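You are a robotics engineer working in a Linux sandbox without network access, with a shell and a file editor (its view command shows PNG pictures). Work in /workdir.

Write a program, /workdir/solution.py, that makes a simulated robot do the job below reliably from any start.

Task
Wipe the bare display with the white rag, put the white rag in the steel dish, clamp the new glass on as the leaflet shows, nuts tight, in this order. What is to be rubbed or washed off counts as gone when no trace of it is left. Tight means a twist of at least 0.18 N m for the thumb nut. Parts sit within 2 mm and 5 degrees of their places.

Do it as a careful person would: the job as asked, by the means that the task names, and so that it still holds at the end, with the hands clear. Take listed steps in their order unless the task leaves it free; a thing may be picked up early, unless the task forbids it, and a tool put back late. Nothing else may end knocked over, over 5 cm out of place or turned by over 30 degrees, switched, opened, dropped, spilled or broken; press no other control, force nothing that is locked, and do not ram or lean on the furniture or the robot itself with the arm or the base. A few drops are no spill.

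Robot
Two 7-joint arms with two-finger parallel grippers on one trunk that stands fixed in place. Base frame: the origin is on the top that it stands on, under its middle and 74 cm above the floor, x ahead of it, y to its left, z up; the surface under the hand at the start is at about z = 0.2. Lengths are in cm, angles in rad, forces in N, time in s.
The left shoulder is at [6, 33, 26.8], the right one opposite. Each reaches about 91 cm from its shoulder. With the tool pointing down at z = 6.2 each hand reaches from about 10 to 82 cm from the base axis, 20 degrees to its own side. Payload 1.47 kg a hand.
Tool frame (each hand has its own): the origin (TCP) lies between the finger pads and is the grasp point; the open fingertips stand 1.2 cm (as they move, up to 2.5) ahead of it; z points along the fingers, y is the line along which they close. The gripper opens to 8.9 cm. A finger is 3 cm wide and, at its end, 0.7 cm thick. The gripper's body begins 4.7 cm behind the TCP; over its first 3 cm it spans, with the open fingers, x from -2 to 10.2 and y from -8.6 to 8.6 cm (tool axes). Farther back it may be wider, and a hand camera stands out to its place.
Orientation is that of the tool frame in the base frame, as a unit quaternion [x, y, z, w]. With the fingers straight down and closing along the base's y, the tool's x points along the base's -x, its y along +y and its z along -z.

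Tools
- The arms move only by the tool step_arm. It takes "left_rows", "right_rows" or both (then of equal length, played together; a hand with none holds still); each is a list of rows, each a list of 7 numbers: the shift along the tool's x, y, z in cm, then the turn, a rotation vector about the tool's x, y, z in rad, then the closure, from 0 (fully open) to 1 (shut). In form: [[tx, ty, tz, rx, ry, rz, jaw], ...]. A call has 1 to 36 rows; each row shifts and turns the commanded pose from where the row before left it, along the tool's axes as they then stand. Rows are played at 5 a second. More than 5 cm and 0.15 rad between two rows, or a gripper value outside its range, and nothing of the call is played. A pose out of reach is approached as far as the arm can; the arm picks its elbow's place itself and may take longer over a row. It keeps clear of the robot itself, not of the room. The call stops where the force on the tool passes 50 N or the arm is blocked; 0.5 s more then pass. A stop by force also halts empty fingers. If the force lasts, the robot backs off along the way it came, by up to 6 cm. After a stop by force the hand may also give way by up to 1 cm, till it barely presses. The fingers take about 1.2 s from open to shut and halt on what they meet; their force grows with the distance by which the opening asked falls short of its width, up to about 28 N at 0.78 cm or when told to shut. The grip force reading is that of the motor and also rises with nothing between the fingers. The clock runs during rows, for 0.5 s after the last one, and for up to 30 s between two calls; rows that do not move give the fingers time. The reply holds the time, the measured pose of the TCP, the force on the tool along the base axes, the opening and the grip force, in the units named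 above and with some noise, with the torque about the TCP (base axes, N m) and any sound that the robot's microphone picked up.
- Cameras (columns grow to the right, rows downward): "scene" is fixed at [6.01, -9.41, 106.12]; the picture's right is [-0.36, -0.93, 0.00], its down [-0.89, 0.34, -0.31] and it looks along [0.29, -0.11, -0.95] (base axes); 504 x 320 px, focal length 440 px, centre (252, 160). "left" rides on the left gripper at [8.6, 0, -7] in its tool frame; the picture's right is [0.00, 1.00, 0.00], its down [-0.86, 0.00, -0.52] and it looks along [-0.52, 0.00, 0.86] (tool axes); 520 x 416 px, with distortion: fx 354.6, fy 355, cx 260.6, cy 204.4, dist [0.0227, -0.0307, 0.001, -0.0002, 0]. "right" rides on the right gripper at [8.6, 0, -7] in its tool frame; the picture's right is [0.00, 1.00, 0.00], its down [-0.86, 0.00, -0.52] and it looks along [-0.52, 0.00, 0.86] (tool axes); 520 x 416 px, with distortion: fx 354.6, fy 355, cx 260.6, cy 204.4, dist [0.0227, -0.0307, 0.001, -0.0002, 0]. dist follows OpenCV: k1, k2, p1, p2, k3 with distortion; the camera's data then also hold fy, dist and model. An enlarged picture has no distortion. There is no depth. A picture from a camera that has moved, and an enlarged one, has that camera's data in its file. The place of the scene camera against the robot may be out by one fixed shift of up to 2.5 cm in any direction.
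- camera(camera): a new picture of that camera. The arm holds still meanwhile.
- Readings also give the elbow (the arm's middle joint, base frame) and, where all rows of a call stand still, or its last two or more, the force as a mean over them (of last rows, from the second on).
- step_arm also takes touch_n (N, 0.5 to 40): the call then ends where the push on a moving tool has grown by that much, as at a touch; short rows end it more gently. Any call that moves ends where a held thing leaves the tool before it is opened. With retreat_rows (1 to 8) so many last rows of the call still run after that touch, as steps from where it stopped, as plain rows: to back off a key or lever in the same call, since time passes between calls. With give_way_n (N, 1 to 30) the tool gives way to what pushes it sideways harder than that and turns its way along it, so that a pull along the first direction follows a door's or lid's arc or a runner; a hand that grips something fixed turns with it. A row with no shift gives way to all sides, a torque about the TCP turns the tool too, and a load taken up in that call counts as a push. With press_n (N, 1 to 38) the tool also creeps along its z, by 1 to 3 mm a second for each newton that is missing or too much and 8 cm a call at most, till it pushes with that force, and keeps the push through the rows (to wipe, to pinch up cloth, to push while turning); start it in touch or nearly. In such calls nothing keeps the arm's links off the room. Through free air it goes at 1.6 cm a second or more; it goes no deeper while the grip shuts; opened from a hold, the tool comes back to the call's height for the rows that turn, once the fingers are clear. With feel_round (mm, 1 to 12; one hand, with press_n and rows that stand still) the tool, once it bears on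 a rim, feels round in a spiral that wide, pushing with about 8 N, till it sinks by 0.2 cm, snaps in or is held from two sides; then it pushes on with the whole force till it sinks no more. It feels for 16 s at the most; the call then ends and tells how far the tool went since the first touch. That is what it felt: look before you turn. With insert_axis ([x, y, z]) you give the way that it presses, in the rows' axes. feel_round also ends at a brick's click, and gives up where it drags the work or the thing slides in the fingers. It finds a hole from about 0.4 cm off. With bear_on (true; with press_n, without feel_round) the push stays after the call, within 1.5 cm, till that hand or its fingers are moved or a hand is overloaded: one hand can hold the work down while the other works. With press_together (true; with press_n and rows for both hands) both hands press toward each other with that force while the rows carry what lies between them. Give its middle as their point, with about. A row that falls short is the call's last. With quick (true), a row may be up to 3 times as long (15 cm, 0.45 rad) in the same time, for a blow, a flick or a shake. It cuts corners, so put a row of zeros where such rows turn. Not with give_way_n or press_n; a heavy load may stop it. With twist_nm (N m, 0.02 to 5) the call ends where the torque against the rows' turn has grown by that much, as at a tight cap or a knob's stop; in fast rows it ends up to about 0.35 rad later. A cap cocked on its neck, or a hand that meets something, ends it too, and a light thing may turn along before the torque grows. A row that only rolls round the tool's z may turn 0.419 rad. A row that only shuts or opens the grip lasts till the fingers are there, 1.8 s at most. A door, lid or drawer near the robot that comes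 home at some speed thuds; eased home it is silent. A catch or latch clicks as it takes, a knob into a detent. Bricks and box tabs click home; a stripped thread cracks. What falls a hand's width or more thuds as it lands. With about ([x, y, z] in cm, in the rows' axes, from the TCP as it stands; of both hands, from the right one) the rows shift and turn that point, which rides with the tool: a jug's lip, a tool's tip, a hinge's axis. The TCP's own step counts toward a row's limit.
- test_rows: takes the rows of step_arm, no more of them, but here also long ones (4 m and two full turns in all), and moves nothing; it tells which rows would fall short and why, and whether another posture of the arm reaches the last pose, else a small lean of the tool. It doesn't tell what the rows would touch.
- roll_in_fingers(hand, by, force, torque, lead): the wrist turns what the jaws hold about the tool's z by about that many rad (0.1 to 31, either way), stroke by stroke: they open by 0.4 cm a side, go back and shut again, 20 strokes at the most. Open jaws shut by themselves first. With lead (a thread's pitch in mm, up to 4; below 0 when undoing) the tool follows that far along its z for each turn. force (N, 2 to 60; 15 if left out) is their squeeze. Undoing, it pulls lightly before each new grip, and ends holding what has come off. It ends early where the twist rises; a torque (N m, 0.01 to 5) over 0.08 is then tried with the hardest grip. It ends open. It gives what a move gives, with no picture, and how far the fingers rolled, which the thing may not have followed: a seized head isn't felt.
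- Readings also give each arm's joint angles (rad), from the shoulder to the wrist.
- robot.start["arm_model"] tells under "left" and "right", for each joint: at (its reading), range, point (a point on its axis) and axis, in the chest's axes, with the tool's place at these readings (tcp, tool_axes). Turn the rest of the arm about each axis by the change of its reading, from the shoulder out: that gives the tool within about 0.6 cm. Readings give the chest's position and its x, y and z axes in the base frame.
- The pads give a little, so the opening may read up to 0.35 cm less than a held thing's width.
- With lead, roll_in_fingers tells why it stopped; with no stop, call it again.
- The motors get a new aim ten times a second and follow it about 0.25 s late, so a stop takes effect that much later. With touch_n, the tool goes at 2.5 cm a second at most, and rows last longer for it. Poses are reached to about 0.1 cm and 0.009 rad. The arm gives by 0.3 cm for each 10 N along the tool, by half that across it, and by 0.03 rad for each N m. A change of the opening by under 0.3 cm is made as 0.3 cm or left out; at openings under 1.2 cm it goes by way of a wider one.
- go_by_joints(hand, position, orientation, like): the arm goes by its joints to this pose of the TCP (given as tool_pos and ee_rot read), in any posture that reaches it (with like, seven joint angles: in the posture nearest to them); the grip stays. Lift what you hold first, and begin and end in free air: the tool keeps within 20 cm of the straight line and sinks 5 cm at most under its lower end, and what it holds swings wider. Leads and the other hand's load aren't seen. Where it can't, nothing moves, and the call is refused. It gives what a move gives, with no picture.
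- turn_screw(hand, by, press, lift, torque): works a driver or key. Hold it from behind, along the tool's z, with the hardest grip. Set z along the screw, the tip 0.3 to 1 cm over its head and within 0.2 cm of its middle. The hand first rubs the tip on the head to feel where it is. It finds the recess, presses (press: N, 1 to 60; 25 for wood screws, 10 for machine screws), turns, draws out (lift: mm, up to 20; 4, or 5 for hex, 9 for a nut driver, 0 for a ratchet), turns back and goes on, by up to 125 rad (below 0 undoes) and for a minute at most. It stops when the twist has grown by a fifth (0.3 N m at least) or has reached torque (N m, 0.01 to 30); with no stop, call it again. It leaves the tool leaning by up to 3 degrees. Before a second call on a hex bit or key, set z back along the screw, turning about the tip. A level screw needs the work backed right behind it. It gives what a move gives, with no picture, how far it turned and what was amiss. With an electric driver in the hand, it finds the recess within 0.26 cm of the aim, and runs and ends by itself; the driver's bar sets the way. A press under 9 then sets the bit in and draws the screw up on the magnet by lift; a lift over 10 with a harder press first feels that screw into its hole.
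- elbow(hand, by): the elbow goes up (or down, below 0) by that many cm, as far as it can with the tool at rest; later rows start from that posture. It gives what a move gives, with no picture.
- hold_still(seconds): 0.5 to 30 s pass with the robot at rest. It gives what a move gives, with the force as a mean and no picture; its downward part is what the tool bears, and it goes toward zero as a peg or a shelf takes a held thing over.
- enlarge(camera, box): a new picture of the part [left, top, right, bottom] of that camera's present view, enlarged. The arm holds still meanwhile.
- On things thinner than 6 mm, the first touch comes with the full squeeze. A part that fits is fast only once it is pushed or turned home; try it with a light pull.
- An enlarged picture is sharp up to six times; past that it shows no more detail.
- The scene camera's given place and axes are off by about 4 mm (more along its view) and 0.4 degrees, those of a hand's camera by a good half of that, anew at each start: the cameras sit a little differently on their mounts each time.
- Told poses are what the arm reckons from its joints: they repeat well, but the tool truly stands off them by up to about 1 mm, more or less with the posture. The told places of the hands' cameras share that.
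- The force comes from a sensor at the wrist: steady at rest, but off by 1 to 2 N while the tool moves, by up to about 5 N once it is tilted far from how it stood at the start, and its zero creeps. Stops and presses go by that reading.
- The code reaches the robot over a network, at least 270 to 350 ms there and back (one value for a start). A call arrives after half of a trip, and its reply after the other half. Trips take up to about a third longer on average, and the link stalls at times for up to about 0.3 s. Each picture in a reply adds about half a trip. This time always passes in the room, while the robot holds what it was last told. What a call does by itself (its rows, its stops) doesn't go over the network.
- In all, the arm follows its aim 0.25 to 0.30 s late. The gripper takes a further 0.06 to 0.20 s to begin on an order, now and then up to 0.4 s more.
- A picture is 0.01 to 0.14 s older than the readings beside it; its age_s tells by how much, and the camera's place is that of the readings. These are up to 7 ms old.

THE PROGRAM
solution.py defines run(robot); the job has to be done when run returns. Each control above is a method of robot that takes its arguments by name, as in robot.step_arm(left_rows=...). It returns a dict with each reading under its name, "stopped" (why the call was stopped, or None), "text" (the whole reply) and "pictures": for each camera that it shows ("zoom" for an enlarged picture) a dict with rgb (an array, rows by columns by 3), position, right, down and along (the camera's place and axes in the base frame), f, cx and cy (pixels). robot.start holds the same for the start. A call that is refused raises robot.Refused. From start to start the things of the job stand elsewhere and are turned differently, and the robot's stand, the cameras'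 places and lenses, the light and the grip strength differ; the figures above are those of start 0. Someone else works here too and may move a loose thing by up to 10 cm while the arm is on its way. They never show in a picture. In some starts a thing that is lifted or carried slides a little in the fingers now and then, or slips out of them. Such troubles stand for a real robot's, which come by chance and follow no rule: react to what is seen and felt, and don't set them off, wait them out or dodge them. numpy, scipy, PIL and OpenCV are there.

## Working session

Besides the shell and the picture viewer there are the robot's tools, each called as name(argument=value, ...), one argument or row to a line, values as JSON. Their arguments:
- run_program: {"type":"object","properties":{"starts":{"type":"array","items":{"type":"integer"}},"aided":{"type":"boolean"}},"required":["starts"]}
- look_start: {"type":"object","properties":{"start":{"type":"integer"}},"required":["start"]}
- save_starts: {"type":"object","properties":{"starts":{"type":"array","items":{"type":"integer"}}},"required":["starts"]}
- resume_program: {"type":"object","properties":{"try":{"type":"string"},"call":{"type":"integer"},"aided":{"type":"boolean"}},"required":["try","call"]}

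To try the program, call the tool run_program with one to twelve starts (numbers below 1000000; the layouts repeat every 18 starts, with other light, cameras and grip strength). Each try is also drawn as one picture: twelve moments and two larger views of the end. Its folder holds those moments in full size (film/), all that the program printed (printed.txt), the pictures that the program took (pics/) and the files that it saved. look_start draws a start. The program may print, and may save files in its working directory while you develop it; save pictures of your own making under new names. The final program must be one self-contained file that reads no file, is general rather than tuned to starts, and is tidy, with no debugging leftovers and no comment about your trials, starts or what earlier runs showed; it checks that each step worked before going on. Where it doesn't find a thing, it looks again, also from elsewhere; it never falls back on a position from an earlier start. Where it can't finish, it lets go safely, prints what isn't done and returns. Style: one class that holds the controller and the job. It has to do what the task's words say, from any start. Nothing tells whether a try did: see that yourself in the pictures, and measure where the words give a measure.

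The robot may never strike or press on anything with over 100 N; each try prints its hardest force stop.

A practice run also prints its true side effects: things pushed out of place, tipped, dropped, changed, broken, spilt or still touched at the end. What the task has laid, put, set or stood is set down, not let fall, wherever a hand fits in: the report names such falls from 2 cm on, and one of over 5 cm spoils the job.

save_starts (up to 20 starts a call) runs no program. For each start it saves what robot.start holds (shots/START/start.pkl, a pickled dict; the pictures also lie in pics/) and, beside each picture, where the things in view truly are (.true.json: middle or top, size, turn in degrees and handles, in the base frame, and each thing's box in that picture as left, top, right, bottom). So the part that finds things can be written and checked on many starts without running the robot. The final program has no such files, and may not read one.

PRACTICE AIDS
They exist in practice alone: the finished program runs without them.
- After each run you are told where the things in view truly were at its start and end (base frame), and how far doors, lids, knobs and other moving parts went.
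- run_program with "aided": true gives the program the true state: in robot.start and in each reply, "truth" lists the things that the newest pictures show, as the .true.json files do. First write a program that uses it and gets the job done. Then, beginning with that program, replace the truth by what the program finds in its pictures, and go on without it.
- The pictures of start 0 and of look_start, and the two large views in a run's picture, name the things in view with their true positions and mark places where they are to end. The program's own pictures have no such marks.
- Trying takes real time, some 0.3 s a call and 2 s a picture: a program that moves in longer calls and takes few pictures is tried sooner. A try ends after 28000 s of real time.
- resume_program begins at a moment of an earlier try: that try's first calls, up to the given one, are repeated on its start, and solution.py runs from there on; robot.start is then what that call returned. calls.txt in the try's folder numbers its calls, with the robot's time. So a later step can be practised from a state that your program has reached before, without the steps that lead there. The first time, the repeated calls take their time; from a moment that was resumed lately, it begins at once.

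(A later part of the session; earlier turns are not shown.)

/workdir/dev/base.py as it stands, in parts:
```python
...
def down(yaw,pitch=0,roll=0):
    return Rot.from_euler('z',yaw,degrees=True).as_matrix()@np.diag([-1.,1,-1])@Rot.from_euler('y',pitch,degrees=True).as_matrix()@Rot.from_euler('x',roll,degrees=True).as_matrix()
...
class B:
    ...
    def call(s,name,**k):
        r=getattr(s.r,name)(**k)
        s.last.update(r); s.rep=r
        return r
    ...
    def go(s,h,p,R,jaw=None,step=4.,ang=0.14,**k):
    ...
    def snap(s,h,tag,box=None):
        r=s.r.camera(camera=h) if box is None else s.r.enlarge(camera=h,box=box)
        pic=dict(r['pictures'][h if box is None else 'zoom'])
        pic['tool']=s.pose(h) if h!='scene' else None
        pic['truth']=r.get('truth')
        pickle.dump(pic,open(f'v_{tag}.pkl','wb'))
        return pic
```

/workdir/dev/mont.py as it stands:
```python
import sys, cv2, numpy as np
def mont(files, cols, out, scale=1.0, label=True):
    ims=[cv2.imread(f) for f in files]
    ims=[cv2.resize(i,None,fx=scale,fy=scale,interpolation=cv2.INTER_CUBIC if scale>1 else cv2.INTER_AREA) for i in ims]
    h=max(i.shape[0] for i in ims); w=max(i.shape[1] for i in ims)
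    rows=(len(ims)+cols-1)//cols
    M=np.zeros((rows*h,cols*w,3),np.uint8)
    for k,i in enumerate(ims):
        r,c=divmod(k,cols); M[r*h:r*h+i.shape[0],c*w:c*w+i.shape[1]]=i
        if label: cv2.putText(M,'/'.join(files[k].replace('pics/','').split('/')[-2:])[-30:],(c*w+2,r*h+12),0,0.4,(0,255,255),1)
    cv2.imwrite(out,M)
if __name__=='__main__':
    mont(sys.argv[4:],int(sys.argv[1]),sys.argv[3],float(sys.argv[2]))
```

View /workdir/dev/m.png

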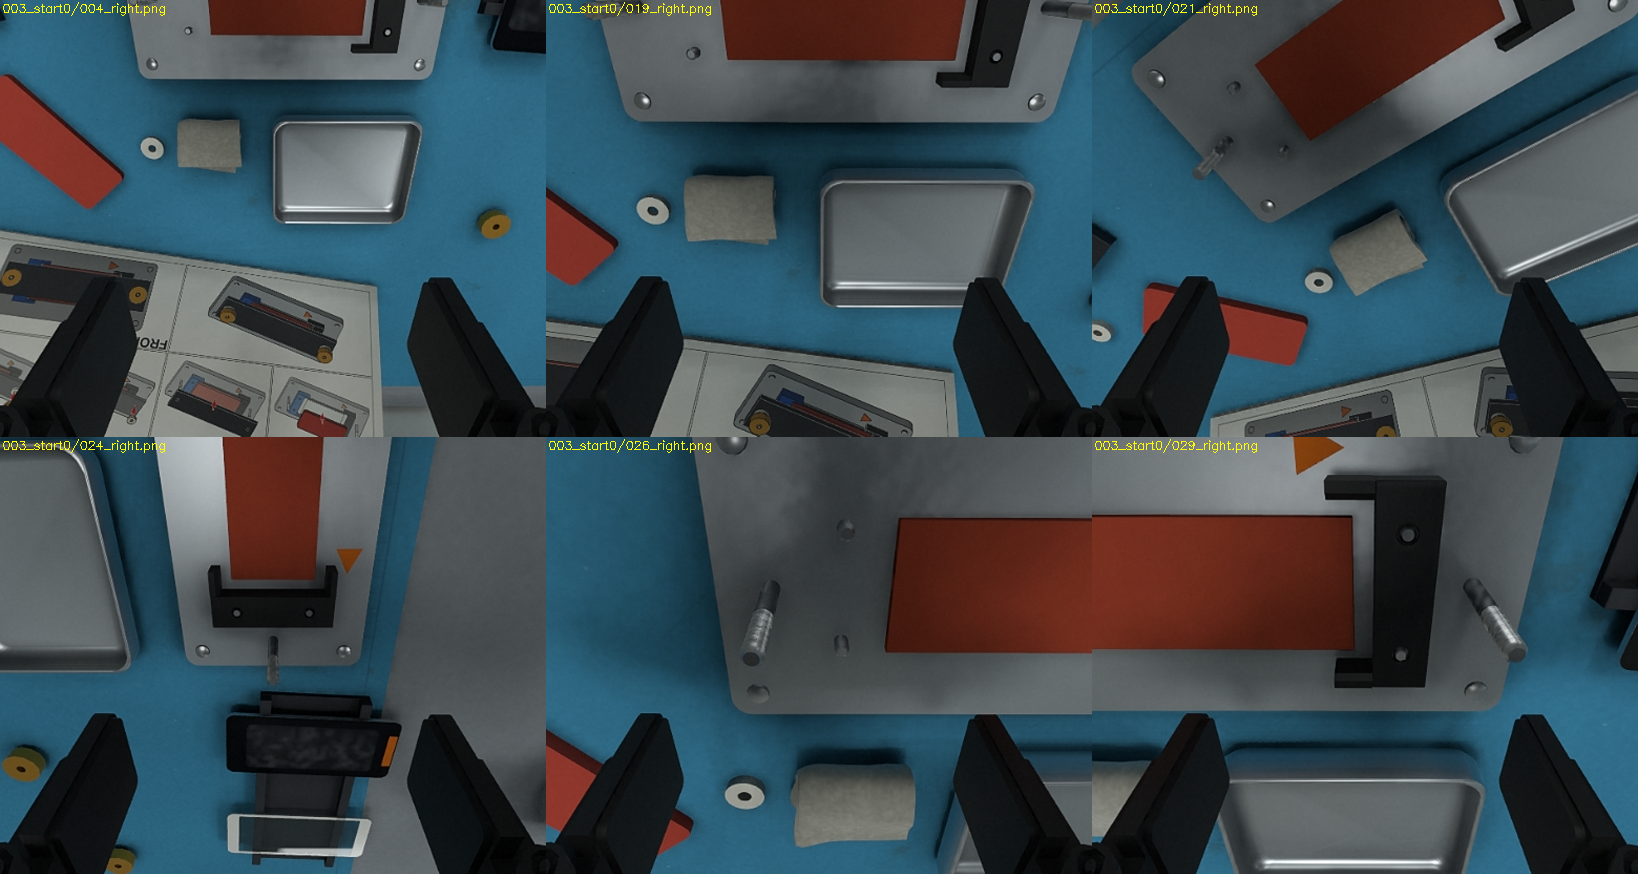

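```bash
cd /workdir; cat > dev/kin.py <<'EOF'
import numpy as np
from scipy.spatial.transform import Rotation as Rot
from scipy.optimize import least_squares
class Kin:
    def __init__(s,m,chest=(0,0,26.8)):
        s.at=np.array(m['at']); s.rng=np.array(m['range']); s.pt=np.array(m['point'])+chest
        s.ax=np.array(m['axis']); s.ax/=np.linalg.norm(s.ax,axis=1)[:,None]
        s.tcp=np.array(m['tcp'])+chest; s.R=np.array(m['tool_axes']).T
    def fk(s,q):
        R=np.eye(3); t=np.zeros(3); P=[];A=[]
        for i in range(7):
            P.append(R@s.pt[i]+t); A.append(R@s.ax[i])
            Ri=Rot.from_rotvec(s.ax[i]*(q[i]-s.at[i])).as_matrix()
            t=t+R@(s.pt[i]-Ri@s.pt[i]); R=R@Ri
        return R@s.tcp+t,R@s.R,np.array(P),np.array(A)
    def ik(s,p,R,q0,w=0.02,fix=None):
        q=np.array(q0,float)
        for it in range(100):
            pp,RR,P,A=s.fk(q)
            e=np.r_[(p-pp)/20,Rot.from_matrix(R@RR.T).as_rotvec()]
            J=np.r_[np.cross(A,pp-P).T/20,A.T]
            if fix is not None:
                r=np.zeros(7); r[fix[0]]=1; J=np.r_[J,[r]]; e=np.r_[e,fix[1]-q[fix[0]]]
            if np.linalg.norm(e)<1e-4: return q
            d=np.linalg.solve(J.T@J+1e-4*np.eye(7),J.T@e)
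            q=q+d*min(1,0.3/np.abs(d).max())
        return None
EOF
cat > dev/t1.py <<'EOF'
import pickle,sys; sys.path.insert(0,'dev')
from base import *; from kin import Kin
s=pickle.load(open('shots/0/start.pkl','rb'))
K=Kin(s['arm_model']['right'])
p,R,P,A=K.fk([-0.958, -0.707, 1.154, 2.906, 0.946, 0.829, 2.477]); print(p,R)
for tgt in ([23.5,-35.5,6],[19.7,-34.1,2.5],[28.5,-26,4],[42,-67,3],[47,-4,3]):
    print(tgt)
    for sg in (1,-1):
      q=np.array([0,-0.3,0,2.6,sg*3.1,-0.7,0])
      for j5 in (3.1,2.9,2.7,2.5,2.2,1.9,1.6,1.3):
        r=K.ik(np.array(tgt),down(180),q,fix=(4,sg*j5))
        if r is None: print(j5,None); continue
        q=r; p,R,P,A=K.fk(q); print('  ',q,'elbow',P[3],'wrist',P[4])
EOF
python3 dev/t1.py
```

```text
[ 32.018 -33.041   5.897] [[-1.     0.002  0.   ]
 [ 0.002  1.     0.005]
 [-0.     0.005 -1.   ]]
[23.5, -35.5, 6]
   [ 0.04  -0.129 -0.162  2.748  3.1   -0.521 -3.227] elbow [  7.412 -33.796  56.526] wrist [ 31.068 -36.142  30.681]
   [ 0.699 -0.183 -0.732  2.757  2.9   -0.534 -2.958] elbow [  7.112 -36.657  56.324] wrist [ 30.966 -34.105  30.681]
   [ 1.027 -0.282 -0.975  2.779  2.7   -0.569 -2.691] elbow [  6.973 -39.803  55.766] wrist [ 30.335 -32.189  30.681]
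   [ 1.218 -0.411 -1.086  2.811  2.5   -0.632 -2.431] elbow [  7.088 -43.498  54.637] wrist [ 29.252 -30.54   30.681]
   [ 1.421 -0.694 -1.19   2.875  2.2   -0.825 -2.06 ] elbow [  8.253 -50.785  50.567] wrist [ 27.064 -28.792  30.681]
   [ 1.605 -1.219 -1.305  2.944  1.9   -1.278 -1.736] elbow [ 11.987 -59.85   38.179] wrist [ 24.744 -28.005  30.681]
   [ 1.778 -2.162 -1.437  2.987  1.6   -2.174 -1.55 ] elbow [ 16.172 -56.126  11.053] wrist [ 23.334 -27.904  30.681]
   [ 1.925 -2.735 -1.413  2.956  1.3   -2.724 -1.684] elbow [ 15.149 -42.792   0.217] wrist [ 24.349 -27.95   30.682]
   [-0.322 -0.129  0.161  2.748 -3.1   -0.521  2.944] elbow [  7.577 -32.637  56.526] wrist [ 30.948 -36.986  30.681]
   [-0.982 -0.183  0.732  2.757 -2.9   -0.534  2.675] elbow [  8.091 -29.807  56.324] wrist [ 30.285 -38.914  30.681]
   [-1.311 -0.282  0.975  2.779 -2.7   -0.569  2.409] elbow [  8.838 -26.749  55.767] wrist [ 29.146 -40.58   30.681]
   [-1.501 -0.411  1.087  2.811 -2.5   -0.632  2.148] elbow [  9.983 -23.235  54.639] wrist [ 27.647 -41.864  30.681]
   [-1.705 -0.694  1.19   2.874 -2.2   -0.825  1.777] elbow [ 13.14  -16.57   50.576] wrist [ 25.059 -42.935  30.681]
   [-1.888 -1.218  1.305  2.943 -1.9   -1.277  1.453] elbow [19.26  -8.912 38.209] wrist [ 22.611 -43.046  30.681]
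   [-2.061 -2.16   1.437  2.987 -1.6   -2.173  1.267] elbow [ 22.252 -13.625  11.092] wrist [ 21.226 -42.75   30.681]
   [-2.209 -2.734  1.412  2.955 -1.3   -2.723  1.4  ] elbow [ 17.538 -26.145   0.227] wrist [ 22.213 -42.989  30.682]
[19.7, -34.1, 2.5]
   [ 0.075 -0.111 -0.133  2.891  3.1   -0.36  -3.16 ] elbow [  7.98  -33.554  56.499] wrist [ 27.294 -34.238  27.181]
   [ 0.672 -0.147 -0.63   2.901  2.9   -0.369 -2.869] elbow [  7.855 -35.484  56.408] wrist [ 27.012 -32.047  27.181]
   [ 1.004 -0.216 -0.868  2.925  2.7   -0.392 -2.581] elbow [  7.794 -37.65   56.15 ] wrist [ 26.131 -30.059  27.181]
   [ 1.204 -0.309 -0.984  2.959  2.5   -0.436 -2.303] elbow [  7.889 -40.288  55.602] wrist [ 24.773 -28.447  27.181]
   [ 1.418 -0.511 -1.108  3.025  2.2   -0.572 -1.918] elbow [  8.77  -45.873  53.5  ] wrist [ 22.277 -26.954  27.181]
   [ 1.595 -0.881 -1.282  3.09   1.9   -0.897 -1.61 ] elbow [ 11.558 -54.522  46.603] wrist [ 19.987 -26.508  27.181]
   [ 1.695 -1.568 -1.542  3.125  1.6   -1.568 -1.464] elbow [ 14.838 -61.427  27.034] wrist [ 18.88  -26.546  27.181]
   [ 1.628 -2.273 -1.809  3.101  1.3   -2.262 -1.565] elbow [ 12.342 -54.246   6.934] wrist [ 19.648 -26.502  27.182]
   [-0.233 -0.111  0.132  2.891 -3.1   -0.36   3.001] elbow [  8.042 -32.773  56.499] wrist [ 27.221 -35.158  27.181]
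   [-0.831 -0.147  0.63   2.901 -2.9   -0.369  2.71 ] elbow [  8.228 -30.848  56.408] wrist [ 26.599 -37.276  27.181]
   [-1.164 -0.216  0.868  2.924 -2.7   -0.392  2.422] elbow [  8.514 -28.701  56.15 ] wrist [ 25.416 -39.102  27.181]
   [-1.364 -0.308  0.984  2.959 -2.5   -0.436  2.144] elbow [  9.029 -26.114  55.604] wrist [ 23.822 -40.481  27.181]
   [-1.578 -0.511  1.109  3.024 -2.2   -0.572  1.759] elbow [ 10.789 -20.746  53.505] wrist [ 21.12  -41.563  27.181]
   [-1.755 -0.88   1.282  3.09  -1.9   -0.896  1.45 ] elbow [ 14.919 -12.655  46.619] wrist [ 18.786 -41.642  27.181]
   [-1.855 -1.567  1.541  3.124 -1.6   -1.568  1.304] elbow [19.265 -6.35  27.055] wrist [ 17.697 -41.43   27.181]
   [-1.789 -2.273  1.808  3.1   -1.3   -2.262  1.405] elbow [ 15.658 -13.037   6.939] wrist [ 18.448 -41.594  27.182]
[28.5, -26, 4]
   [ 3.277 -0.108 -2.961  2.551  3.1   -0.485 -2.789] elbow [ 14.1   -30.94   55.373] wrist [ 35.626 -23.373  28.682]
   [ 2.673 -0.151 -2.288  2.559  2.9   -0.495 -2.548] elbow [ 14.778 -33.005  55.247] wrist [ 34.794 -21.749  28.681]
   [ 2.391 -0.23  -1.94   2.579  2.7   -0.521 -2.31 ] elbow [ 15.581 -35.236  54.897] wrist [ 33.614 -20.383  28.681]
   [ 2.257 -0.334 -1.745  2.608  2.5   -0.569 -2.078] elbow [ 16.63  -37.81   54.189] wrist [ 32.18  -19.355  28.681]
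   [ 2.173 -0.556 -1.583  2.665  2.2   -0.711 -1.748] elbow [ 19.115 -42.815  51.658] wrist [ 29.832 -18.52   28.681]
   [ 2.162 -0.952 -1.513  2.726  1.9   -1.034 -1.468] elbow [ 23.565 -49.745  44.043] wrist [ 27.714 -18.443  28.681]
   [ 2.204 -1.684 -1.494  2.76   1.6   -1.705 -1.322] elbow [ 27.473 -53.413  23.882] wrist [ 26.619 -18.638  28.681]
   [ 2.291 -2.366 -1.431  2.736  1.3   -2.338 -1.425] elbow [ 23.791 -45.372   6.387] wrist [ 27.388 -18.483  28.682]
   [-2.674 -0.108  2.962  2.551 -3.1   -0.485  3.393] elbow [ 13.838 -30.097  55.372] wrist [ 35.854 -24.102  28.681]
   [-2.07  -0.151  2.289  2.559 -2.9   -0.495  3.153] elbow [ 13.226 -28.015  55.246] wrist [ 36.094 -25.912  28.681]
   [-1.788 -0.23   1.94   2.578 -2.7   -0.521  2.914] elbow [ 12.622 -25.722  54.897] wrist [ 35.9   -27.707  28.681]
   [-1.654 -0.333  1.746  2.608 -2.5   -0.569  2.682] elbow [ 12.026 -23.009  54.188] wrist [ 35.307 -29.368  28.681]
   [-1.569 -0.556  1.583  2.665 -2.2   -0.711  2.352] elbow [ 11.233 -17.481  51.66 ] wrist [ 33.851 -31.391  28.681]
   [-1.559 -0.952  1.513  2.725 -1.9   -1.033  2.072] elbow [10.966 -9.254 44.054] wrist [ 32.153 -32.66   28.681]
   [-1.6   -1.683  1.494  2.76  -1.6   -1.704  1.925] elbow [12.101 -4.006 23.911] wrist [ 31.14  -33.123  28.681]
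   [-1.688 -2.365  1.431  2.735 -1.3   -2.338  2.029] elbow [ 13.632 -12.703   6.403] wrist [ 31.859 -32.814  28.682]
[42, -67, 3]
   [ 2.36  -0.838 -3.097  1.392  3.1   -0.912 -3.868] elbow [ 24.106 -50.654  42.508] wrist [ 47.678 -72.044  27.681]
   [ 2.239 -0.85  -2.885  1.399  2.9   -0.924 -3.725] elbow [ 22.768 -52.083  42.322] wrist [ 48.341 -71.18   27.681]
   [ 2.12  -0.881 -2.673  1.413  2.7   -0.952 -3.584] elbow [ 21.39  -53.578  41.832] wrist [ 48.867 -70.245  27.681]
   [ 2.006 -0.934 -2.464  1.435  2.5   -1.001 -3.447] elbow [ 19.949 -55.175  40.941] wrist [ 49.244 -69.281  27.681]
   [ 1.852 -1.064 -2.158  1.475  2.2   -1.12  -3.262] elbow [ 17.707 -57.754  38.481] wrist [ 49.541 -67.905  27.681]
   [ 1.738 -1.27  -1.862  1.512  1.9   -1.311 -3.121] elbow [ 15.706 -60.195  34.047] wrist [ 49.593 -66.84   27.681]
   [ 1.694 -1.542 -1.577  1.529  1.6   -1.566 -3.061] elbow [ 14.806 -61.426  27.615] wrist [ 49.569 -66.381  27.681]
   [ 1.734 -1.818 -1.292  1.517  1.3   -1.826 -3.102] elbow [ 15.661 -60.56   21.024] wrist [ 49.589 -66.696  27.681]
   [-0.732  0.838 -0.044  1.392 -3.1   -0.912  2.355] elbow [ 24.66  -50.068  42.508] wrist [ 47.367 -72.375  27.681]
   [-0.611  0.85  -0.257  1.399 -2.9   -0.924  2.212] elbow [ 26.011 -48.651  42.321] wrist [ 46.543 -73.088  27.681]
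   [-0.492  0.881 -0.468  1.413 -2.7   -0.952  2.07 ] elbow [ 27.424 -47.191  41.83 ] wrist [ 45.64  -73.667  27.681]
   [-0.378  0.934 -0.677  1.434 -2.5   -1.001  1.934] elbow [ 28.935 -45.662  40.939] wrist [ 44.7   -74.101  27.681]
   [-0.224  1.064 -0.984  1.474 -2.2   -1.12   1.748] elbow [ 31.381 -43.279  38.479] wrist [ 43.344 -74.477  27.681]
   [-0.111  1.27  -1.279  1.511 -1.9   -1.311  1.608] elbow [ 33.702 -41.143  34.049] wrist [ 42.285 -74.592  27.681]
   [-0.066  1.542 -1.565  1.528 -1.6   -1.566  1.548] elbow [ 34.881 -40.174  27.621] wrist [ 41.825 -74.596  27.681]
   [-0.106  1.818 -1.849  1.516 -1.3   -1.826  1.589] elbow [ 34.068 -41.074  21.033] wrist [ 42.139 -74.596  27.681]
[47, -4, 3]
   [ 0.592  0.864  0.044  1.346  3.1   -0.933 -2.497] elbow [ 27.195 -18.486  41.845] wrist [53.065  0.571 27.681]
   [ 0.475  0.876  0.255  1.352  2.9   -0.944 -2.357] elbow [ 28.299 -20.033  41.662] wrist [52.371  1.371 27.681]
   [ 0.361  0.906  0.465  1.366  2.7   -0.972 -2.22 ] elbow [ 29.454 -21.629  41.182] wrist [51.586  2.055 27.681]
   [ 0.251  0.957  0.674  1.387  2.5   -1.02  -2.088] elbow [ 30.689 -23.299  40.313] wrist [50.746  2.608 27.681]
   [ 0.102  1.084  0.98   1.427  2.2   -1.137 -1.908] elbow [ 32.683 -25.899  37.927] wrist [49.503  3.172 27.681]
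   [-0.009  1.282  1.276  1.463  1.9   -1.322 -1.772] elbow [ 34.565 -28.218  33.684] wrist [48.511  3.445 27.681]
   [-0.052  1.542  1.564  1.48   1.6   -1.566 -1.714] elbow [ 35.525 -29.274  27.601] wrist [48.075  3.521 27.681]
   [-0.013  1.806  1.85   1.468  1.3   -1.816 -1.754] elbow [ 34.897 -28.334  21.373] wrist [48.374  3.472 27.681]
   [-2.502 -0.864  3.098  1.346 -3.1   -0.933  3.728] elbow [ 26.742 -17.845  41.845] wrist [53.321  0.211 27.681]
   [-2.385 -0.876  2.887  1.352 -2.9   -0.944  3.589] elbow [ 25.651 -16.289  41.66 ] wrist [53.845 -0.709 27.681]
   [-2.271 -0.906  2.676  1.366 -2.7   -0.972  3.452] elbow [ 24.532 -14.669  41.18 ] wrist [54.231 -1.677 27.681]
   [-2.161 -0.957  2.468  1.387 -2.5   -1.02   3.319] elbow [ 23.369 -12.949  40.31 ] wrist [54.474 -2.652 27.681]
   [-2.012 -1.084  2.162  1.426 -2.2   -1.137  3.14 ] elbow [ 21.583 -10.205  37.925] wrist [54.595 -4.011 27.681]
   [-1.902 -1.282  1.866  1.462 -1.9   -1.322  3.004] elbow [20.025 -7.659 33.684] wrist [54.524 -5.038 27.681]
   [-1.858 -1.542  1.578  1.479 -1.6   -1.566  2.946] elbow [19.348 -6.403 27.606] wrist [54.45  -5.474 27.681]
   [-1.897 -1.806  1.292  1.468 -1.3   -1.816  2.985] elbow [20.024 -7.305 21.381] wrist [54.503 -5.177 27.681]
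```

```bash
cd /workdir; cat > solution.py <<'EOF'
import sys; sys.path.insert(0,'/workdir/dev')
from base import *
from kin import Kin
def run(robot):
    b=B(robot)
    K=Kin(robot.start['arm_model']['right'])
    b.go('left',[35,30,30],down(0))
    p=np.array([30,-50,32.]); R=down(0)
    q=K.ik(p,R,[-1.5,0.5,1.5,2.4,2.5,-0.8,0],fix=(4,2.5)); print('like',q)
    t=time.time()
    r=b.call('go_by_joints',hand='right',position=p.tolist(),orientation=Rot.from_matrix(R).as_quat().tolist(),like=q.tolist()); print(r['text'],time.time()-t)
    k=0
    for p,y in (([36,-60,22],0),([36,-40,22],0),([34,-26,18],0),([28.5,-26,14],0),([28.5,-26,12],90),([28.5,-26,12],180),([26,-33,7],180),([26,-19,7],180),([28.5,-22,7],90),([28.5,-32,7],90),([31,-19,7],0),([31,-33,7],0),([28.5,-32,7],-90),([28.5,-22,7],-90)):
        b.go('right',p,down(y)); b.snap('right',f'jig{k}'); k+=1
    b.go('right',[28.5,-26,14],down(0))
    for p,y in (([19.7,-34.1,3],-88),([19.7,-34.1,3],92),([17.2,-48.2,3],-100),([17.2,-48.2,3],80),([19.9,-42.7,3],83),([23,-26,4],-90),([23,-26,4],90),([23,-35,6],0),([23,-35,6],90),([23,-35,6],170),([14.7,-17.3,3],0),([14.7,-17.3,3],90),([14.7,-17.3,3],170),([15.4,-61.6,3],3),([50,-60,3],3),([47,-4,3],3)):
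        rows=b.rows('right',[p[0],p[1],14],down(y),jaw=0.25,step=100,ang=10)+b.rows('right',p,down(y),jaw=0.25,frm=(np.array([p[0],p[1],14.]),down(y)))
        r=robot.test_rows(right_rows=rows); print(p,y,r['text'])
EOF
```

```text
(no output)
```

run_program(
  starts=[0],
)

```text
start 0: the program crashed; ended at 3 s after 2 calls; force stops 0; side effects: none; picture: runs/004_start0/film.png
truly, at the start (base frame, cm): white rag middle [38.9, -31.4, 1.5], its own corners [[40.5, -28.7, 2.2], [41.4, -29.4, 1.6], [41.2, -29.4, 1.0], [39.9, -29.1, 0.5]], 31% lying open; bare display middle [25.2, -6.4, 1.5], turned -3.0 degrees; dish top [41.5, -19.8, 0.6], turned -90.0 degrees; end guide middle [29.3, -68.9, 0.7], turned 98.0 degrees; cover glass middle [25.8, 4.6, 1.4], turned -3.0 degrees; silicone pad middle [39.5, -45.8, 0.6], turned 40.0 degrees; pressure plate middle [19.2, -51.3, 0.6], turned 13.0 degrees; nylon washer middle [39.6, -36.8, 0.5], turned -12.0 degrees; nylon washer middle [34.6, -54.9, 0.5], turned 113.0 degrees; thumb nut middle [47.2, -4.2, 0.9], turned 62.0 degrees; thumb nut middle [42.7, 9.1, 0.9], turned -75.0 degrees; steel dish middle [41.5, -19.8, 1.3], turned -90.0 degrees; glass rest middle [25.6, -0.4, 0.8], turned -93.0 degrees; leaflet middle [61.4, -36.8, 13.5], turned -101.0 degrees; stock carton middle [65.1, 26.4, 7.5], turned 3.0 degrees; stock carton middle [65.3, 26.7, 4.5], turned 0.0 degrees
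truly, at the end (base frame, cm): white rag middle [38.9, -31.4, 1.5], its own corners [[40.5, -28.7, 2.2], [41.4, -29.4, 1.6], [41.2, -29.4, 1.0], [39.9, -29.1, 0.5]], 31% lying open; bare display middle [25.2, -6.4, 1.5], turned -3.0 degrees; dish top [41.5, -19.8, 0.6], turned -90.0 degrees; end guide middle [29.3, -68.9, 0.7], turned 98.0 degrees; cover glass middle [25.8, 4.6, 1.4], turned -3.0 degrees; silicone pad middle [39.5, -45.8, 0.6], turned 40.0 degrees; pressure plate middle [19.2, -51.3, 0.6], turned 13.0 degrees; nylon washer middle [39.6, -36.8, 0.5], turned -12.0 degrees; nylon washer middle [34.6, -54.9, 0.5], turned 113.0 degrees; thumb nut middle [47.2, -4.2, 0.9], turned 62.0 degrees; thumb nut middle [42.7, 9.1, 0.9], turned -75.0 degrees; stock carton middle [65.1, 26.4, 7.5], turned 3.0 degrees; leaflet middle [61.4, -36.8, 13.5], turned -101.0 degrees; stock carton middle [65.3, 26.7, 4.5], turned 0.0 degrees; stock carton middle [65.5, 27.0, 1.5], turned -2.0 degrees; glass rest middle [25.6, -0.4, 0.8], turned -93.0 degrees
go left [35. 30. 30.] err [-0.01 -0.03  0.07] [-0.115  0.     0.   ] F [-0.1, -0.3, 0.5] w 8.88 t 2.6 q [0.267, -0.656, -0.12, 2.402, -0.073, 1.393, -2.957]
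like [-1.975  0.752  2.073  1.974  2.5   -1.587  0.229]
Traceback (most recent call last):
  File "solution.py", line 11, in run
    r=b.call('go_by_joints',hand='right',position=p.tolist(),orientation=Rot.from_matrix(R).as_quat().tolist(),like=q.tolist()); print(r['text'],time.time()-t)
  File "/workdir/dev/base.py", line 13, in call
    r=getattr(s.r,name)(**k)
Refused: it found no way there; nothing moved
```

```bash
cd /workdir; cat $(ls -d runs/* | tail -1)/printed.txt
```

```text
go left [35. 30. 30.] err [-0.01 -0.03  0.07] [-0.115  0.     0.   ] F [-0.1, -0.3, 0.5] w 8.88 t 2.6 q [0.267, -0.656, -0.12, 2.402, -0.073, 1.393, -2.957]
like [-1.975  0.752  2.073  1.974  2.5   -1.587  0.229]
Traceback (most recent call last):
  File "solution.py", line 11, in run
    r=b.call('go_by_joints',hand='right',position=p.tolist(),orientation=Rot.from_matrix(R).as_quat().tolist(),like=q.tolist()); print(r['text'],time.time()-t)
  File "/workdir/dev/base.py", line 13, in call
    r=getattr(s.r,name)(**k)
Refused: it found no way there; nothing moved
```

```bash
cd /workdir; cat > dev/t1.py <<'EOF'
import pickle,sys; sys.path.insert(0,'dev')
from base import *; from kin import Kin
for i in range(18):
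    s=pickle.load(open(f'shots/{i}/start.pkl','rb'))
    print(i,s['right_joint angles'],s['left_joint angles'])
s=pickle.load(open('shots/0/start.pkl','rb'))
K=Kin(s['arm_model']['right'])
q0=np.array(s['right_joint angles'])
q1=K.ik(np.array([28,-48,24]),down(0),[-1.5,0.5,1.5,2.4,2.5,-0.8,0],fix=(4,2.5)); print(q1)
for t in np.linspace(0,1,11):
    p,R,P,A=K.fk(q0+(q1-q0)*t); print(p,R[:,2],P[3],P[4])
EOF
python3 dev/t1.py
```

```text
0 [-0.956, -0.428, 0.286, 2.166, 0.12, 1.389, 2.426] [0.436, 0.197, 0.307, 1.696, -0.063, 1.258, -2.384]
1 [-1.435, -0.257, -0.063, 2.189, -0.017, 1.208, 1.651] [0.764, 0.047, 0.075, 1.794, -0.003, 1.3, -2.3]
2 [-1.367, -0.269, -0.138, 2.044, -0.038, 1.365, 1.649] [0.846, -0.093, 0.105, 1.737, 0.009, 1.497, -2.192]
3 [-1.239, -0.428, 0.778, 2.19, 0.309, 1.278, 2.543] [0.443, 0.162, 0.271, 1.445, -0.044, 1.541, -2.431]
4 [-1.292, -0.26, 0.035, 1.948, 0.009, 1.452, 1.883] [0.536, 0.159, 0.176, 1.55, -0.028, 1.435, -2.429]
5 [-0.869, -0.686, 0.469, 2.21, 0.29, 1.562, 2.644] [0.527, 0.147, 0.173, 1.696, -0.026, 1.3, -2.436]
6 [-1.524, -0.258, -0.023, 1.927, -0.005, 1.473, 1.597] [0.841, 0.131, 0.054, 1.632, -0.007, 1.381, -2.244]
7 [-1.201, -0.267, 0.115, 2.119, 0.031, 1.288, 2.044] [0.483, 0.117, 0.194, 1.56, -0.023, 1.466, -2.464]
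8 [-1.459, -0.253, -0.049, 2.206, -0.014, 1.189, 1.641] [0.445, 0.311, 0.286, 1.47, -0.089, 1.374, -2.405]
9 [-1.255, -0.257, 0.007, 1.918, -0.002, 1.478, 1.892] [0.529, 0.182, 0.199, 1.653, -0.038, 1.311, -2.407]
10 [-1.114, -0.422, 0.487, 2.147, 0.197, 1.377, 2.44] [0.752, 0.035, 0.079, 1.745, -0.002, 1.361, -2.311]
11 [-1.047, -0.559, 0.496, 2.239, 0.258, 1.41, 2.484] [0.445, 0.178, 0.29, 1.508, -0.052, 1.464, -2.407]
12 [-1.072, -0.552, 0.665, 2.297, 0.346, 1.309, 2.571] [0.792, 0.093, -0.161, 1.899, 0.016, 1.152, -2.519]
13 [-1.531, -0.26, -0.017, 2.161, -0.003, 1.241, 1.595] [0.623, -0.08, 0.326, 1.717, 0.026, 1.499, -2.196]
14 [-1.121, -0.567, 0.805, 2.121, 0.401, 1.447, 2.688] [0.531, 0.155, 0.178, 1.665, -0.028, 1.323, -2.426]
15 [-1.269, -0.265, 0.017, 2.124, 0.003, 1.283, 1.888] [0.785, 0.096, 0.091, 1.695, -0.01, 1.349, -2.264]
16 [-1.346, -0.628, -0.063, 2.271, -0.038, 1.497, 1.749] [0.291, 0.286, 0.398, 1.529, -0.112, 1.349, -2.442]
17 [-1.487, -0.258, -0.058, 2.162, -0.016, 1.243, 1.606] [0.574, 0.164, 0.138, 1.56, -0.024, 1.419, -2.428]
[-2.127  0.734  2.084  2.266  2.5   -1.345  0.259]
[ 35.655 -53.274  32.27 ] [ 0.001 -0.    -1.   ] [  2.84  -25.956  55.551] [ 29.902 -48.289  56.946]
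[ 44.953 -52.521  29.537] [ 0.227  0.061 -0.972] [  5.914 -27.9    56.13 ] [ 33.914 -48.791  52.582]
[ 52.291 -52.616  27.79 ] [ 0.442  0.099 -0.891] [  8.347 -30.358  56.359] [ 36.882 -49.133  48.218]
[ 57.159 -54.095  26.7  ] [ 0.619  0.075 -0.782] [ 10.046 -33.177  56.293] [ 38.939 -49.139  44.316]
[ 59.156 -56.75   25.585] [ 0.728 -0.022 -0.685] [ 10.955 -36.199  55.98 ] [ 40.259 -48.771  41.273]
[ 58.176 -59.596  23.899] [ 0.75  -0.162 -0.641] [ 11.054 -39.269  55.46 ] [ 40.995 -48.113  39.386]
[ 54.562 -61.283  21.666] [ 0.681 -0.292 -0.671] [ 10.351 -42.24   54.763] [ 41.225 -47.339  38.83 ]
[ 49.045 -60.752  19.595] [ 0.541 -0.354 -0.763] [  8.879 -44.972  53.904] [ 40.924 -46.645  39.644]
[ 42.463 -57.775  18.784] [ 0.362 -0.315 -0.877] [  6.696 -47.333  52.883] [ 39.971 -46.184  41.726]
[ 35.399 -53.082  20.167] [ 0.176 -0.183 -0.967] [  3.882 -49.199  51.687] [ 38.177 -46.013  44.849]
[ 28. -48.  24.] [ 0. -0. -1.] [  0.546 -50.455  50.291] [ 35.347 -46.053  48.681]
```

```bash
cd /workdir; cat > dev/t1.py <<'EOF'
import pickle,sys; sys.path.insert(0,'dev')
from base import *; from kin import Kin
s=pickle.load(open('shots/0/start.pkl','rb'))
K=Kin(s['arm_model']['right'])
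q0=np.array(s['right_joint angles'])
q1=K.ik(np.array([30,-52,22]),down(0),[-1.5,0.5,1.5,2.4,2.5,-0.8,0],fix=(4,2.5)); print(q1)
W=[q0,np.array([-1.0,-0.35,0.3,2.1,0.6,0.5,1.6]),np.array([-1.3,-0.1,0.7,2.1,1.9,-0.4,0.9]),np.array([-1.8,0.3,1.4,2.1,2.6,-1.1,0.4]),q1]
for a,b in zip(W,W[1:]):
  for t in np.linspace(0,1,5):
    p,R,P,A=K.fk(a+(b-a)*t); print(p,R[:,2],P[3],P[4])
  print()
EOF
python3 dev/t1.py
```

```text
[-2.062  0.636  1.858  2.159  2.5   -1.26   0.086]
[ 35.655 -53.274  32.27 ] [ 0.001 -0.    -1.   ] [  2.84  -25.956  55.551] [ 29.902 -48.289  56.946]
[ 41.425 -55.505  34.71 ] [ 0.24  -0.059 -0.969] [  3.249 -26.37   55.692] [ 30.178 -48.869  56.988]
[ 46.035 -58.206  38.386] [ 0.454 -0.137 -0.881] [  3.649 -26.795  55.821] [ 30.444 -49.459  57.021]
[ 49.093 -61.389  42.897] [ 0.622 -0.236 -0.746] [  4.041 -27.229  55.94 ] [ 30.699 -50.058  57.045]
[ 50.344 -64.955  47.765] [ 0.732 -0.356 -0.582] [  4.424 -27.673  56.047] [ 30.944 -50.668  57.06 ]

[ 50.344 -64.955  47.765] [ 0.732 -0.356 -0.582] [  4.424 -27.673  56.047] [ 30.944 -50.668  57.06 ]
[ 51.563 -68.093  48.59 ] [ 0.792 -0.433 -0.43 ] [  6.054 -28.8    56.272] [ 33.016 -51.251  54.854]
[ 49.893 -72.039  47.068] [ 0.748 -0.568 -0.342] [  7.464 -30.106  56.393] [ 34.777 -51.85   52.618]
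[ 45.949 -75.056  42.67 ] [ 0.611 -0.704 -0.362] [  8.634 -31.56   56.418] [ 36.239 -52.42   50.431]
[ 40.761 -75.318  35.94 ] [ 0.41  -0.769 -0.491] [  9.548 -33.128  56.357] [ 37.425 -52.929  48.369]

[ 40.761 -75.318  35.94 ] [ 0.41  -0.769 -0.491] [  9.548 -33.128  56.357] [ 37.425 -52.929  48.369]
[ 38.039 -72.987  28.885] [ 0.256 -0.715 -0.65 ] [ 10.479 -35.746  56.103] [ 39.018 -53.246  45.505]
[ 35.159 -68.613  23.239] [ 0.109 -0.588 -0.802] [ 10.671 -38.43   55.695] [ 40.025 -53.341  43.488]
[ 32.527 -62.645  19.82 ] [-0.016 -0.392 -0.92 ] [ 10.129 -41.039  55.165] [ 40.515 -53.283  42.524]
[ 30.284 -55.902  19.155] [-0.109 -0.15  -0.983] [  8.881 -43.439  54.53 ] [ 40.484 -53.18   42.724]

[ 30.284 -55.902  19.155] [-0.109 -0.15  -0.983] [  8.881 -43.439  54.53 ] [ 40.484 -53.18   42.724]
[ 30.28  -54.529  19.14 ] [-0.099 -0.098 -0.99 ] [  7.751 -45.291  53.858] [ 40.284 -52.641  42.873]
[ 30.265 -53.396  19.645] [-0.078 -0.055 -0.995] [  6.345 -46.966  53.088] [ 39.764 -52.131  43.626]
[ 30.192 -52.545  20.618] [-0.045 -0.022 -0.999] [  4.684 -48.436  52.221] [ 38.878 -51.692  44.923]
[ 30.    -51.999  22.001] [ 0. -0. -1.] [  2.796 -49.674  51.253] [ 37.572 -51.344  46.682]
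```

```bash
cd /workdir; cat >> dev/base.py <<'EOF'
def flip(b,K):
    W=[[-1.0,-0.35,0.3,2.1,0.6,0.5,1.6],[-1.3,-0.1,0.7,2.1,1.9,-0.4,0.9],[-1.8,0.3,1.4,2.1,2.6,-1.1,0.4],[-2.062,0.636,1.858,2.159,2.5,-1.26,0.086]]
    for q in W:
        p,R,_,_=K.fk(q); t=time.time()
        r=b.call('go_by_joints',hand='right',position=p.tolist(),orientation=Rot.from_matrix(R).as_quat().tolist(),like=q)
        print(q,r['right_joint angles'],r['time'],r['stopped'],time.time()-t)
EOF
python3 - <<'EOF'
t=open('/workdir/solution.py').read()
a=t.index("    p=np.array([30,-50,32.])"); b=t.index("    k=0")
open('/workdir/solution.py','w').write(t[:a]+"    flip(b,K)\n"+t[b:])
EOF
```

```text
(no output)
```

run_program(
  starts=[0],
  aided=true,
)

```text
start 0: the program ran to its end; ended at 58 s after 50 calls; force stops 0; side effects: none; picture: runs/005_start0/film.png
truly, at the start (base frame, cm): white rag middle [38.9, -31.4, 1.5], its own corners [[40.5, -28.7, 2.2], [41.4, -29.4, 1.6], [41.2, -29.4, 1.0], [39.9, -29.1, 0.5]], 31% lying open; bare display middle [25.2, -6.4, 1.5], turned -3.0 degrees; dish top [41.5, -19.8, 0.6], turned -90.0 degrees; end guide middle [29.3, -68.9, 0.7], turned 98.0 degrees; cover glass middle [25.8, 4.6, 1.4], turned -3.0 degrees; silicone pad middle [39.5, -45.8, 0.6], turned 40.0 degrees; pressure plate middle [19.2, -51.3, 0.6], turned 13.0 degrees; nylon washer middle [39.6, -36.8, 0.5], turned -12.0 degrees; nylon washer middle [34.6, -54.9, 0.5], turned 113.0 degrees; thumb nut middle [47.2, -4.2, 0.9], turned 62.0 degrees; thumb nut middle [42.7, 9.1, 0.9], turned -75.0 degrees; steel dish middle [41.5, -19.8, 1.3], turned -90.0 degrees; glass rest middle [25.6, -0.4, 0.8], turned -93.0 degrees; leaflet middle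 [61.4, -36.8, 13.5], turned -101.0 degrees; stock carton middle [65.1, 26.4, 7.5], turned 3.0 degrees; stock carton middle [65.3, 26.7, 4.5], turned 0.0 degrees
truly, at the end (base frame, cm): white rag middle [38.9, -31.4, 1.5], its own corners [[40.5, -28.7, 2.2], [41.4, -29.4, 1.6], [41.2, -29.4, 1.0], [39.9, -29.1, 0.5]], 31% lying open; bare display middle [25.2, -6.4, 1.5], turned -3.0 degrees; dish top [41.5, -19.8, 0.6], turned -90.0 degrees; end guide middle [29.3, -68.9, 0.7], turned 98.0 degrees; cover glass middle [25.8, 4.6, 1.4], turned -3.0 degrees; silicone pad middle [39.5, -45.8, 0.6], turned 40.0 degrees; pressure plate middle [19.2, -51.3, 0.6], turned 13.0 degrees; nylon washer middle [39.6, -36.8, 0.5], turned -12.0 degrees; thumb nut middle [47.2, -4.2, 0.9], turned 62.0 degrees; thumb nut middle [42.7, 9.1, 0.9], turned -75.0 degrees; steel dish middle [41.5, -19.8, 1.3], turned -90.0 degrees; glass rest middle [25.6, -0.4, 0.8], turned -93.0 degrees; leaflet middle [61.4, -36.8, 13.5], turned -101.0 degrees; stock carton middle [65.1, 26.4, 7.5], turned 3.0 degrees; stock carton middle [65.3, 26.7, 4.5], turned 0.0 degrees; stock carton middle [65.5, 27.0, 1.5], turned -2.0 degrees
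 [ 31. -33.   7.] err [-0.15 -0.09 -0.01] [ 0.    -0.115 -0.115] F [0.0, 0.1, 0.0] w 8.88 t 42.5 q [-0.97, 0.099, 1.025, 2.498, 2.99, -0.595, 0.18]
go right [ 28.5 -32.    7. ] err [ 0.01  0.08 -0.08] [ 0.162  0.162 -0.081] F [0.0, 0.2, -0.4] w 8.88 t 46.3 q [-1.609, 0.058, 1.693, 2.574, 3.042, -0.579, 1.74]
go right [ 28.5 -22.    7. ] err [-0.06  0.05  0.05] [ 0.    -0.162 -0.   ] F [-0.2, 0.5, -0.5] w 8.88 t 48.2 q [-0.728, 0.166, 1.295, 2.501, 2.855, -0.611, 2.37]
go right [ 28.5 -26.   14. ] err [ 0.08 -0.02  0.02] [-0.115  0.     0.229] F [-0.6, -0.4, -0.3] w 8.88 t 52.0 q [-1.229, 0.773, 1.981, 2.566, 2.342, -1.107, 1.318]
[19.7, -34.1, 3] -88 right hand would fall short: row 1, 2, 3, 4 (row 1: the arm would meet the robot's body; short by 1.6 cm and 0.209 rad; no clear posture reaches the last pose from here)
[19.7, -34.1, 3] 92 right hand would fall short: row 1, 2, 3, 4 (row 1: the arm would meet the robot's body; short by 7.6 cm and 1.012 rad; no clear posture reaches the last pose from here)
[17.2, -48.2, 3] -100 every row is in reach
[17.2, -48.2, 3] 80 right hand would fall short: row 1 (row 1: the arm would meet the robot's body; short by 18.7 cm and 1.047 rad; another posture of the arm reaches the last pose)
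[19.9, -42.7, 3] 83 right hand would fall short: row 1, 4 (row 1: the arm would meet the robot's body; short by 13.1 cm and 1.012 rad; another posture of the arm reaches the last pose)
[23, -26, 4] -90 every row is in reach
[23, -26, 4] 90 every row is in reach
[23, -35, 6] 0 right hand would fall short: row 1, 2, 3 (row 1: the arm would meet the robot's body; short by 2.4 cm and 0.0 rad; no clear posture reaches the last pose from here; it does with the tool turned by [-0.192, 0.192, 0.0] rad about the base axes)
[23, -35, 6] 90 right hand would fall short: row 1 (row 1: the arm would meet the robot's body; short by 0.6 cm and 0.087 rad; another posture of the arm reaches the last pose)
[23, -35, 6] 170 right hand would fall short: row 1 (row 1: the arm would meet the robot's body; short by 2.6 cm and 0.733 rad; another posture of the arm reaches the last pose)
[14.7, -17.3, 3] 0 every row is in reach
[14.7, -17.3, 3] 90 every row is in reach
[14.7, -17.3, 3] 170 every row is in reach
[15.4, -61.6, 3] 3 right hand would fall short: row 1 (row 1: the arm would meet the robot's body; short by 28.3 cm and 0.035 rad; another posture of the arm reaches the last pose)
[50, -60, 3] 3 every row is in reach
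[47, -4, 3] 3 every row is in reach
```

```bash
cd /workdir; cat $(ls -d runs/* | tail -1)/printed.txt
```

```text
go left [35. 30. 30.] err [-0.01 -0.03  0.07] [-0.115  0.     0.   ] F [-0.1, -0.3, 0.5] w 8.88 t 2.6 q [0.267, -0.656, -0.12, 2.402, -0.073, 1.393, -2.957]
[-1.0, -0.35, 0.3, 2.1, 0.6, 0.5, 1.6] [-0.967, -0.344, 0.269, 2.096, 0.576, 0.504, 1.614] 4.7 None 1.352755069732666
[-1.3, -0.1, 0.7, 2.1, 1.9, -0.4, 0.9] [-1.229, -0.096, 0.632, 2.101, 1.894, -0.403, 0.899] 7.3 None 1.6882047653198242
[-1.8, 0.3, 1.4, 2.1, 2.6, -1.1, 0.4] [-1.784, 0.274, 1.374, 2.101, 2.62, -1.087, 0.379] 9.1 None 1.7517244815826416
[-2.062, 0.636, 1.858, 2.159, 2.5, -1.26, 0.086] [-2.058, 0.653, 1.864, 2.162, 2.484, -1.269, 0.099] 10.7 None 1.0517432689666748
go right [ 36. -60.  22.] err [ 0.04  0.1  -0.12] [0.344 0.344 0.115] F [0.3, 0.5, -0.3] w 8.88 t 12.2 q [-1.669, 0.773, 1.497, 1.761, 2.36, -1.389, -0.019]
go right [ 36. -40.  22.] err [ 0.06 -0.07 -0.04] [-0.229  0.115 -0.115] F [0.0, 0.3, -0.3] w 8.88 t 14.6 q [-1.67, 0.478, 1.796, 2.126, 2.634, -1.185, 0.363]
go right [ 34. -26.  18.] err [0.05 0.04 0.02] [-0.229 -0.458 -0.115] F [0.2, 0.0, -0.6] w 8.88 t 16.9 q [-1.347, 0.333, 1.827, 2.257, 2.751, -1.005, 0.712]
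go right [ 28.5 -26.   14. ] err [ 0.02 -0.04  0.02] [ 0.115 -0.115 -0.229] F [0.1, 0.2, 0.0] w 8.88 t 18.8 q [-1.548, 0.394, 2.089, 2.506, 2.697, -0.888, 0.871]
go right [ 28.5 -26.   12. ] err [0.02 0.   0.  ] [0.162 0.486 0.324] F [0.2, 0.2, -0.3] w 8.88 t 22.5 q [-1.185, 0.789, 1.913, 2.597, 2.286, -1.07, -0.215]
go right [ 28.5 -26.   12. ] err [-0.04  0.01 -0.01] [-0.    -0.229  0.   ] F [-0.5, 0.2, -0.7] w 8.88 t 26.2 q [-1.054, 1.129, 1.923, 2.658, 2.079, -1.335, -1.518]
go right [ 26. -33.   7.] err [-0.04 -0.02  0.  ] [-0.    -0.229 -0.115] F [-0.3, 0.5, -0.2] w 8.88 t 28.6 q [-1.438, 0.953, 1.859, 2.826, 2.04, -1.072, -1.782]
go right [ 26. -19.   7.] err [0.02 0.   0.  ] [-0.229  0.344 -0.229] F [0.0, 0.6, -0.2] w 8.88 t 30.6 q [-0.731, 0.744, 1.696, 2.628, 2.154, -0.93, -1.388]
go right [ 28.5 -22.    7. ] err [ 0.07  0.07 -0.01] [-0.    -0.162  0.162] F [-0.2, 0.1, -0.3] w 8.88 t 34.4 q [-0.859, 0.346, 1.525, 2.531, 2.567, -0.675, -0.44]
go right [ 28.5 -32.    7. ] err [-0.03 -0.1  -0.09] [ 0.081 -0.081  0.162] F [0.0, -0.1, -0.5] w 8.88 t 36.4 q [-1.456, 0.438, 1.759, 2.648, 2.445, -0.705, -0.686]
go right [ 31. -19.   7.] err [0.12 0.07 0.06] [0.    0.344 0.115] F [0.0, 0.3, -0.5] w 8.88 t 40.2 q [-0.361, 0.276, 1.005, 2.361, 2.768, -0.67, 0.923]
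go right [ 31. -33.   7.] err [-0.15 -0.09 -0.01] [ 0.    -0.115 -0.115] F [0.0, 0.1, 0.0] w 8.88 t 42.5 q [-0.97, 0.099, 1.025, 2.498, 2.99, -0.595, 0.18]
go right [ 28.5 -32.    7. ] err [ 0.01  0.08 -0.08] [ 0.162  0.162 -0.081] F [0.0, 0.2, -0.4] w 8.88 t 46.3 q [-1.609, 0.058, 1.693, 2.574, 3.042, -0.579, 1.74]
go right [ 28.5 -22.    7. ] err [-0.06  0.05  0.05] [ 0.    -0.162 -0.   ] F [-0.2, 0.5, -0.5] w 8.88 t 48.2 q [-0.728, 0.166, 1.295, 2.501, 2.855, -0.611, 2.37]
go right [ 28.5 -26.   14. ] err [ 0.08 -0.02  0.02] [-0.115  0.     0.229] F [-0.6, -0.4, -0.3] w 8.88 t 52.0 q [-1.229, 0.773, 1.981, 2.566, 2.342, -1.107, 1.318]
[19.7, -34.1, 3] -88 right hand would fall short: row 1, 2, 3, 4 (row 1: the arm would meet the robot's body; short by 1.6 cm and 0.209 rad; no clear posture reaches the last pose from here)
[19.7, -34.1, 3] 92 right hand would fall short: row 1, 2, 3, 4 (row 1: the arm would meet the robot's body; short by 7.6 cm and 1.012 rad; no clear posture reaches the last pose from here)
[17.2, -48.2, 3] -100 every row is in reach
[17.2, -48.2, 3] 80 right hand would fall short: row 1 (row 1: the arm would meet the robot's body; short by 18.7 cm and 1.047 rad; another posture of the arm reaches the last pose)
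[19.9, -42.7, 3] 83 right hand would fall short: row 1, 4 (row 1: the arm would meet the robot's body; short by 13.1 cm and 1.012 rad; another posture of the arm reaches the last pose)
[23, -26, 4] -90 every row is in reach
[23, -26, 4] 90 every row is in reach
[23, -35, 6] 0 right hand would fall short: row 1, 2, 3 (row 1: the arm would meet the robot's body; short by 2.4 cm and 0.0 rad; no clear posture reaches the last pose from here; it does with the tool turned by [-0.192, 0.192, 0.0] rad about the base axes)
[23, -35, 6] 90 right hand would fall short: row 1 (row 1: the arm would meet the robot's body; short by 0.6 cm and 0.087 rad; another posture of the arm reaches the last pose)
[23, -35, 6] 170 right hand would fall short: row 1 (row 1: the arm would meet the robot's body; short by 2.6 cm and 0.733 rad; another posture of the arm reaches the last pose)
[14.7, -17.3, 3] 0 every row is in reach
[14.7, -17.3, 3] 90 every row is in reach
[14.7, -17.3, 3] 170 every row is in reach
[15.4, -61.6, 3] 3 right hand would fall short: row 1 (row 1: the arm would meet the robot's body; short by 28.3 cm and 0.035 rad; another posture of the arm reaches the last pose)
[50, -60, 3] 3 every row is in reach
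[47, -4, 3] 3 every row is in reach
```

```bash
cd /workdir; f=(runs/005_start0/pics/*_right.png); python3 dev/mont.py 3 1.05 dev/m.png ${f[@]:1:9};  python3 dev/mont.py 3 1.05 dev/m2.png ${f[@]:10:6}
```

```text
(no output)
```

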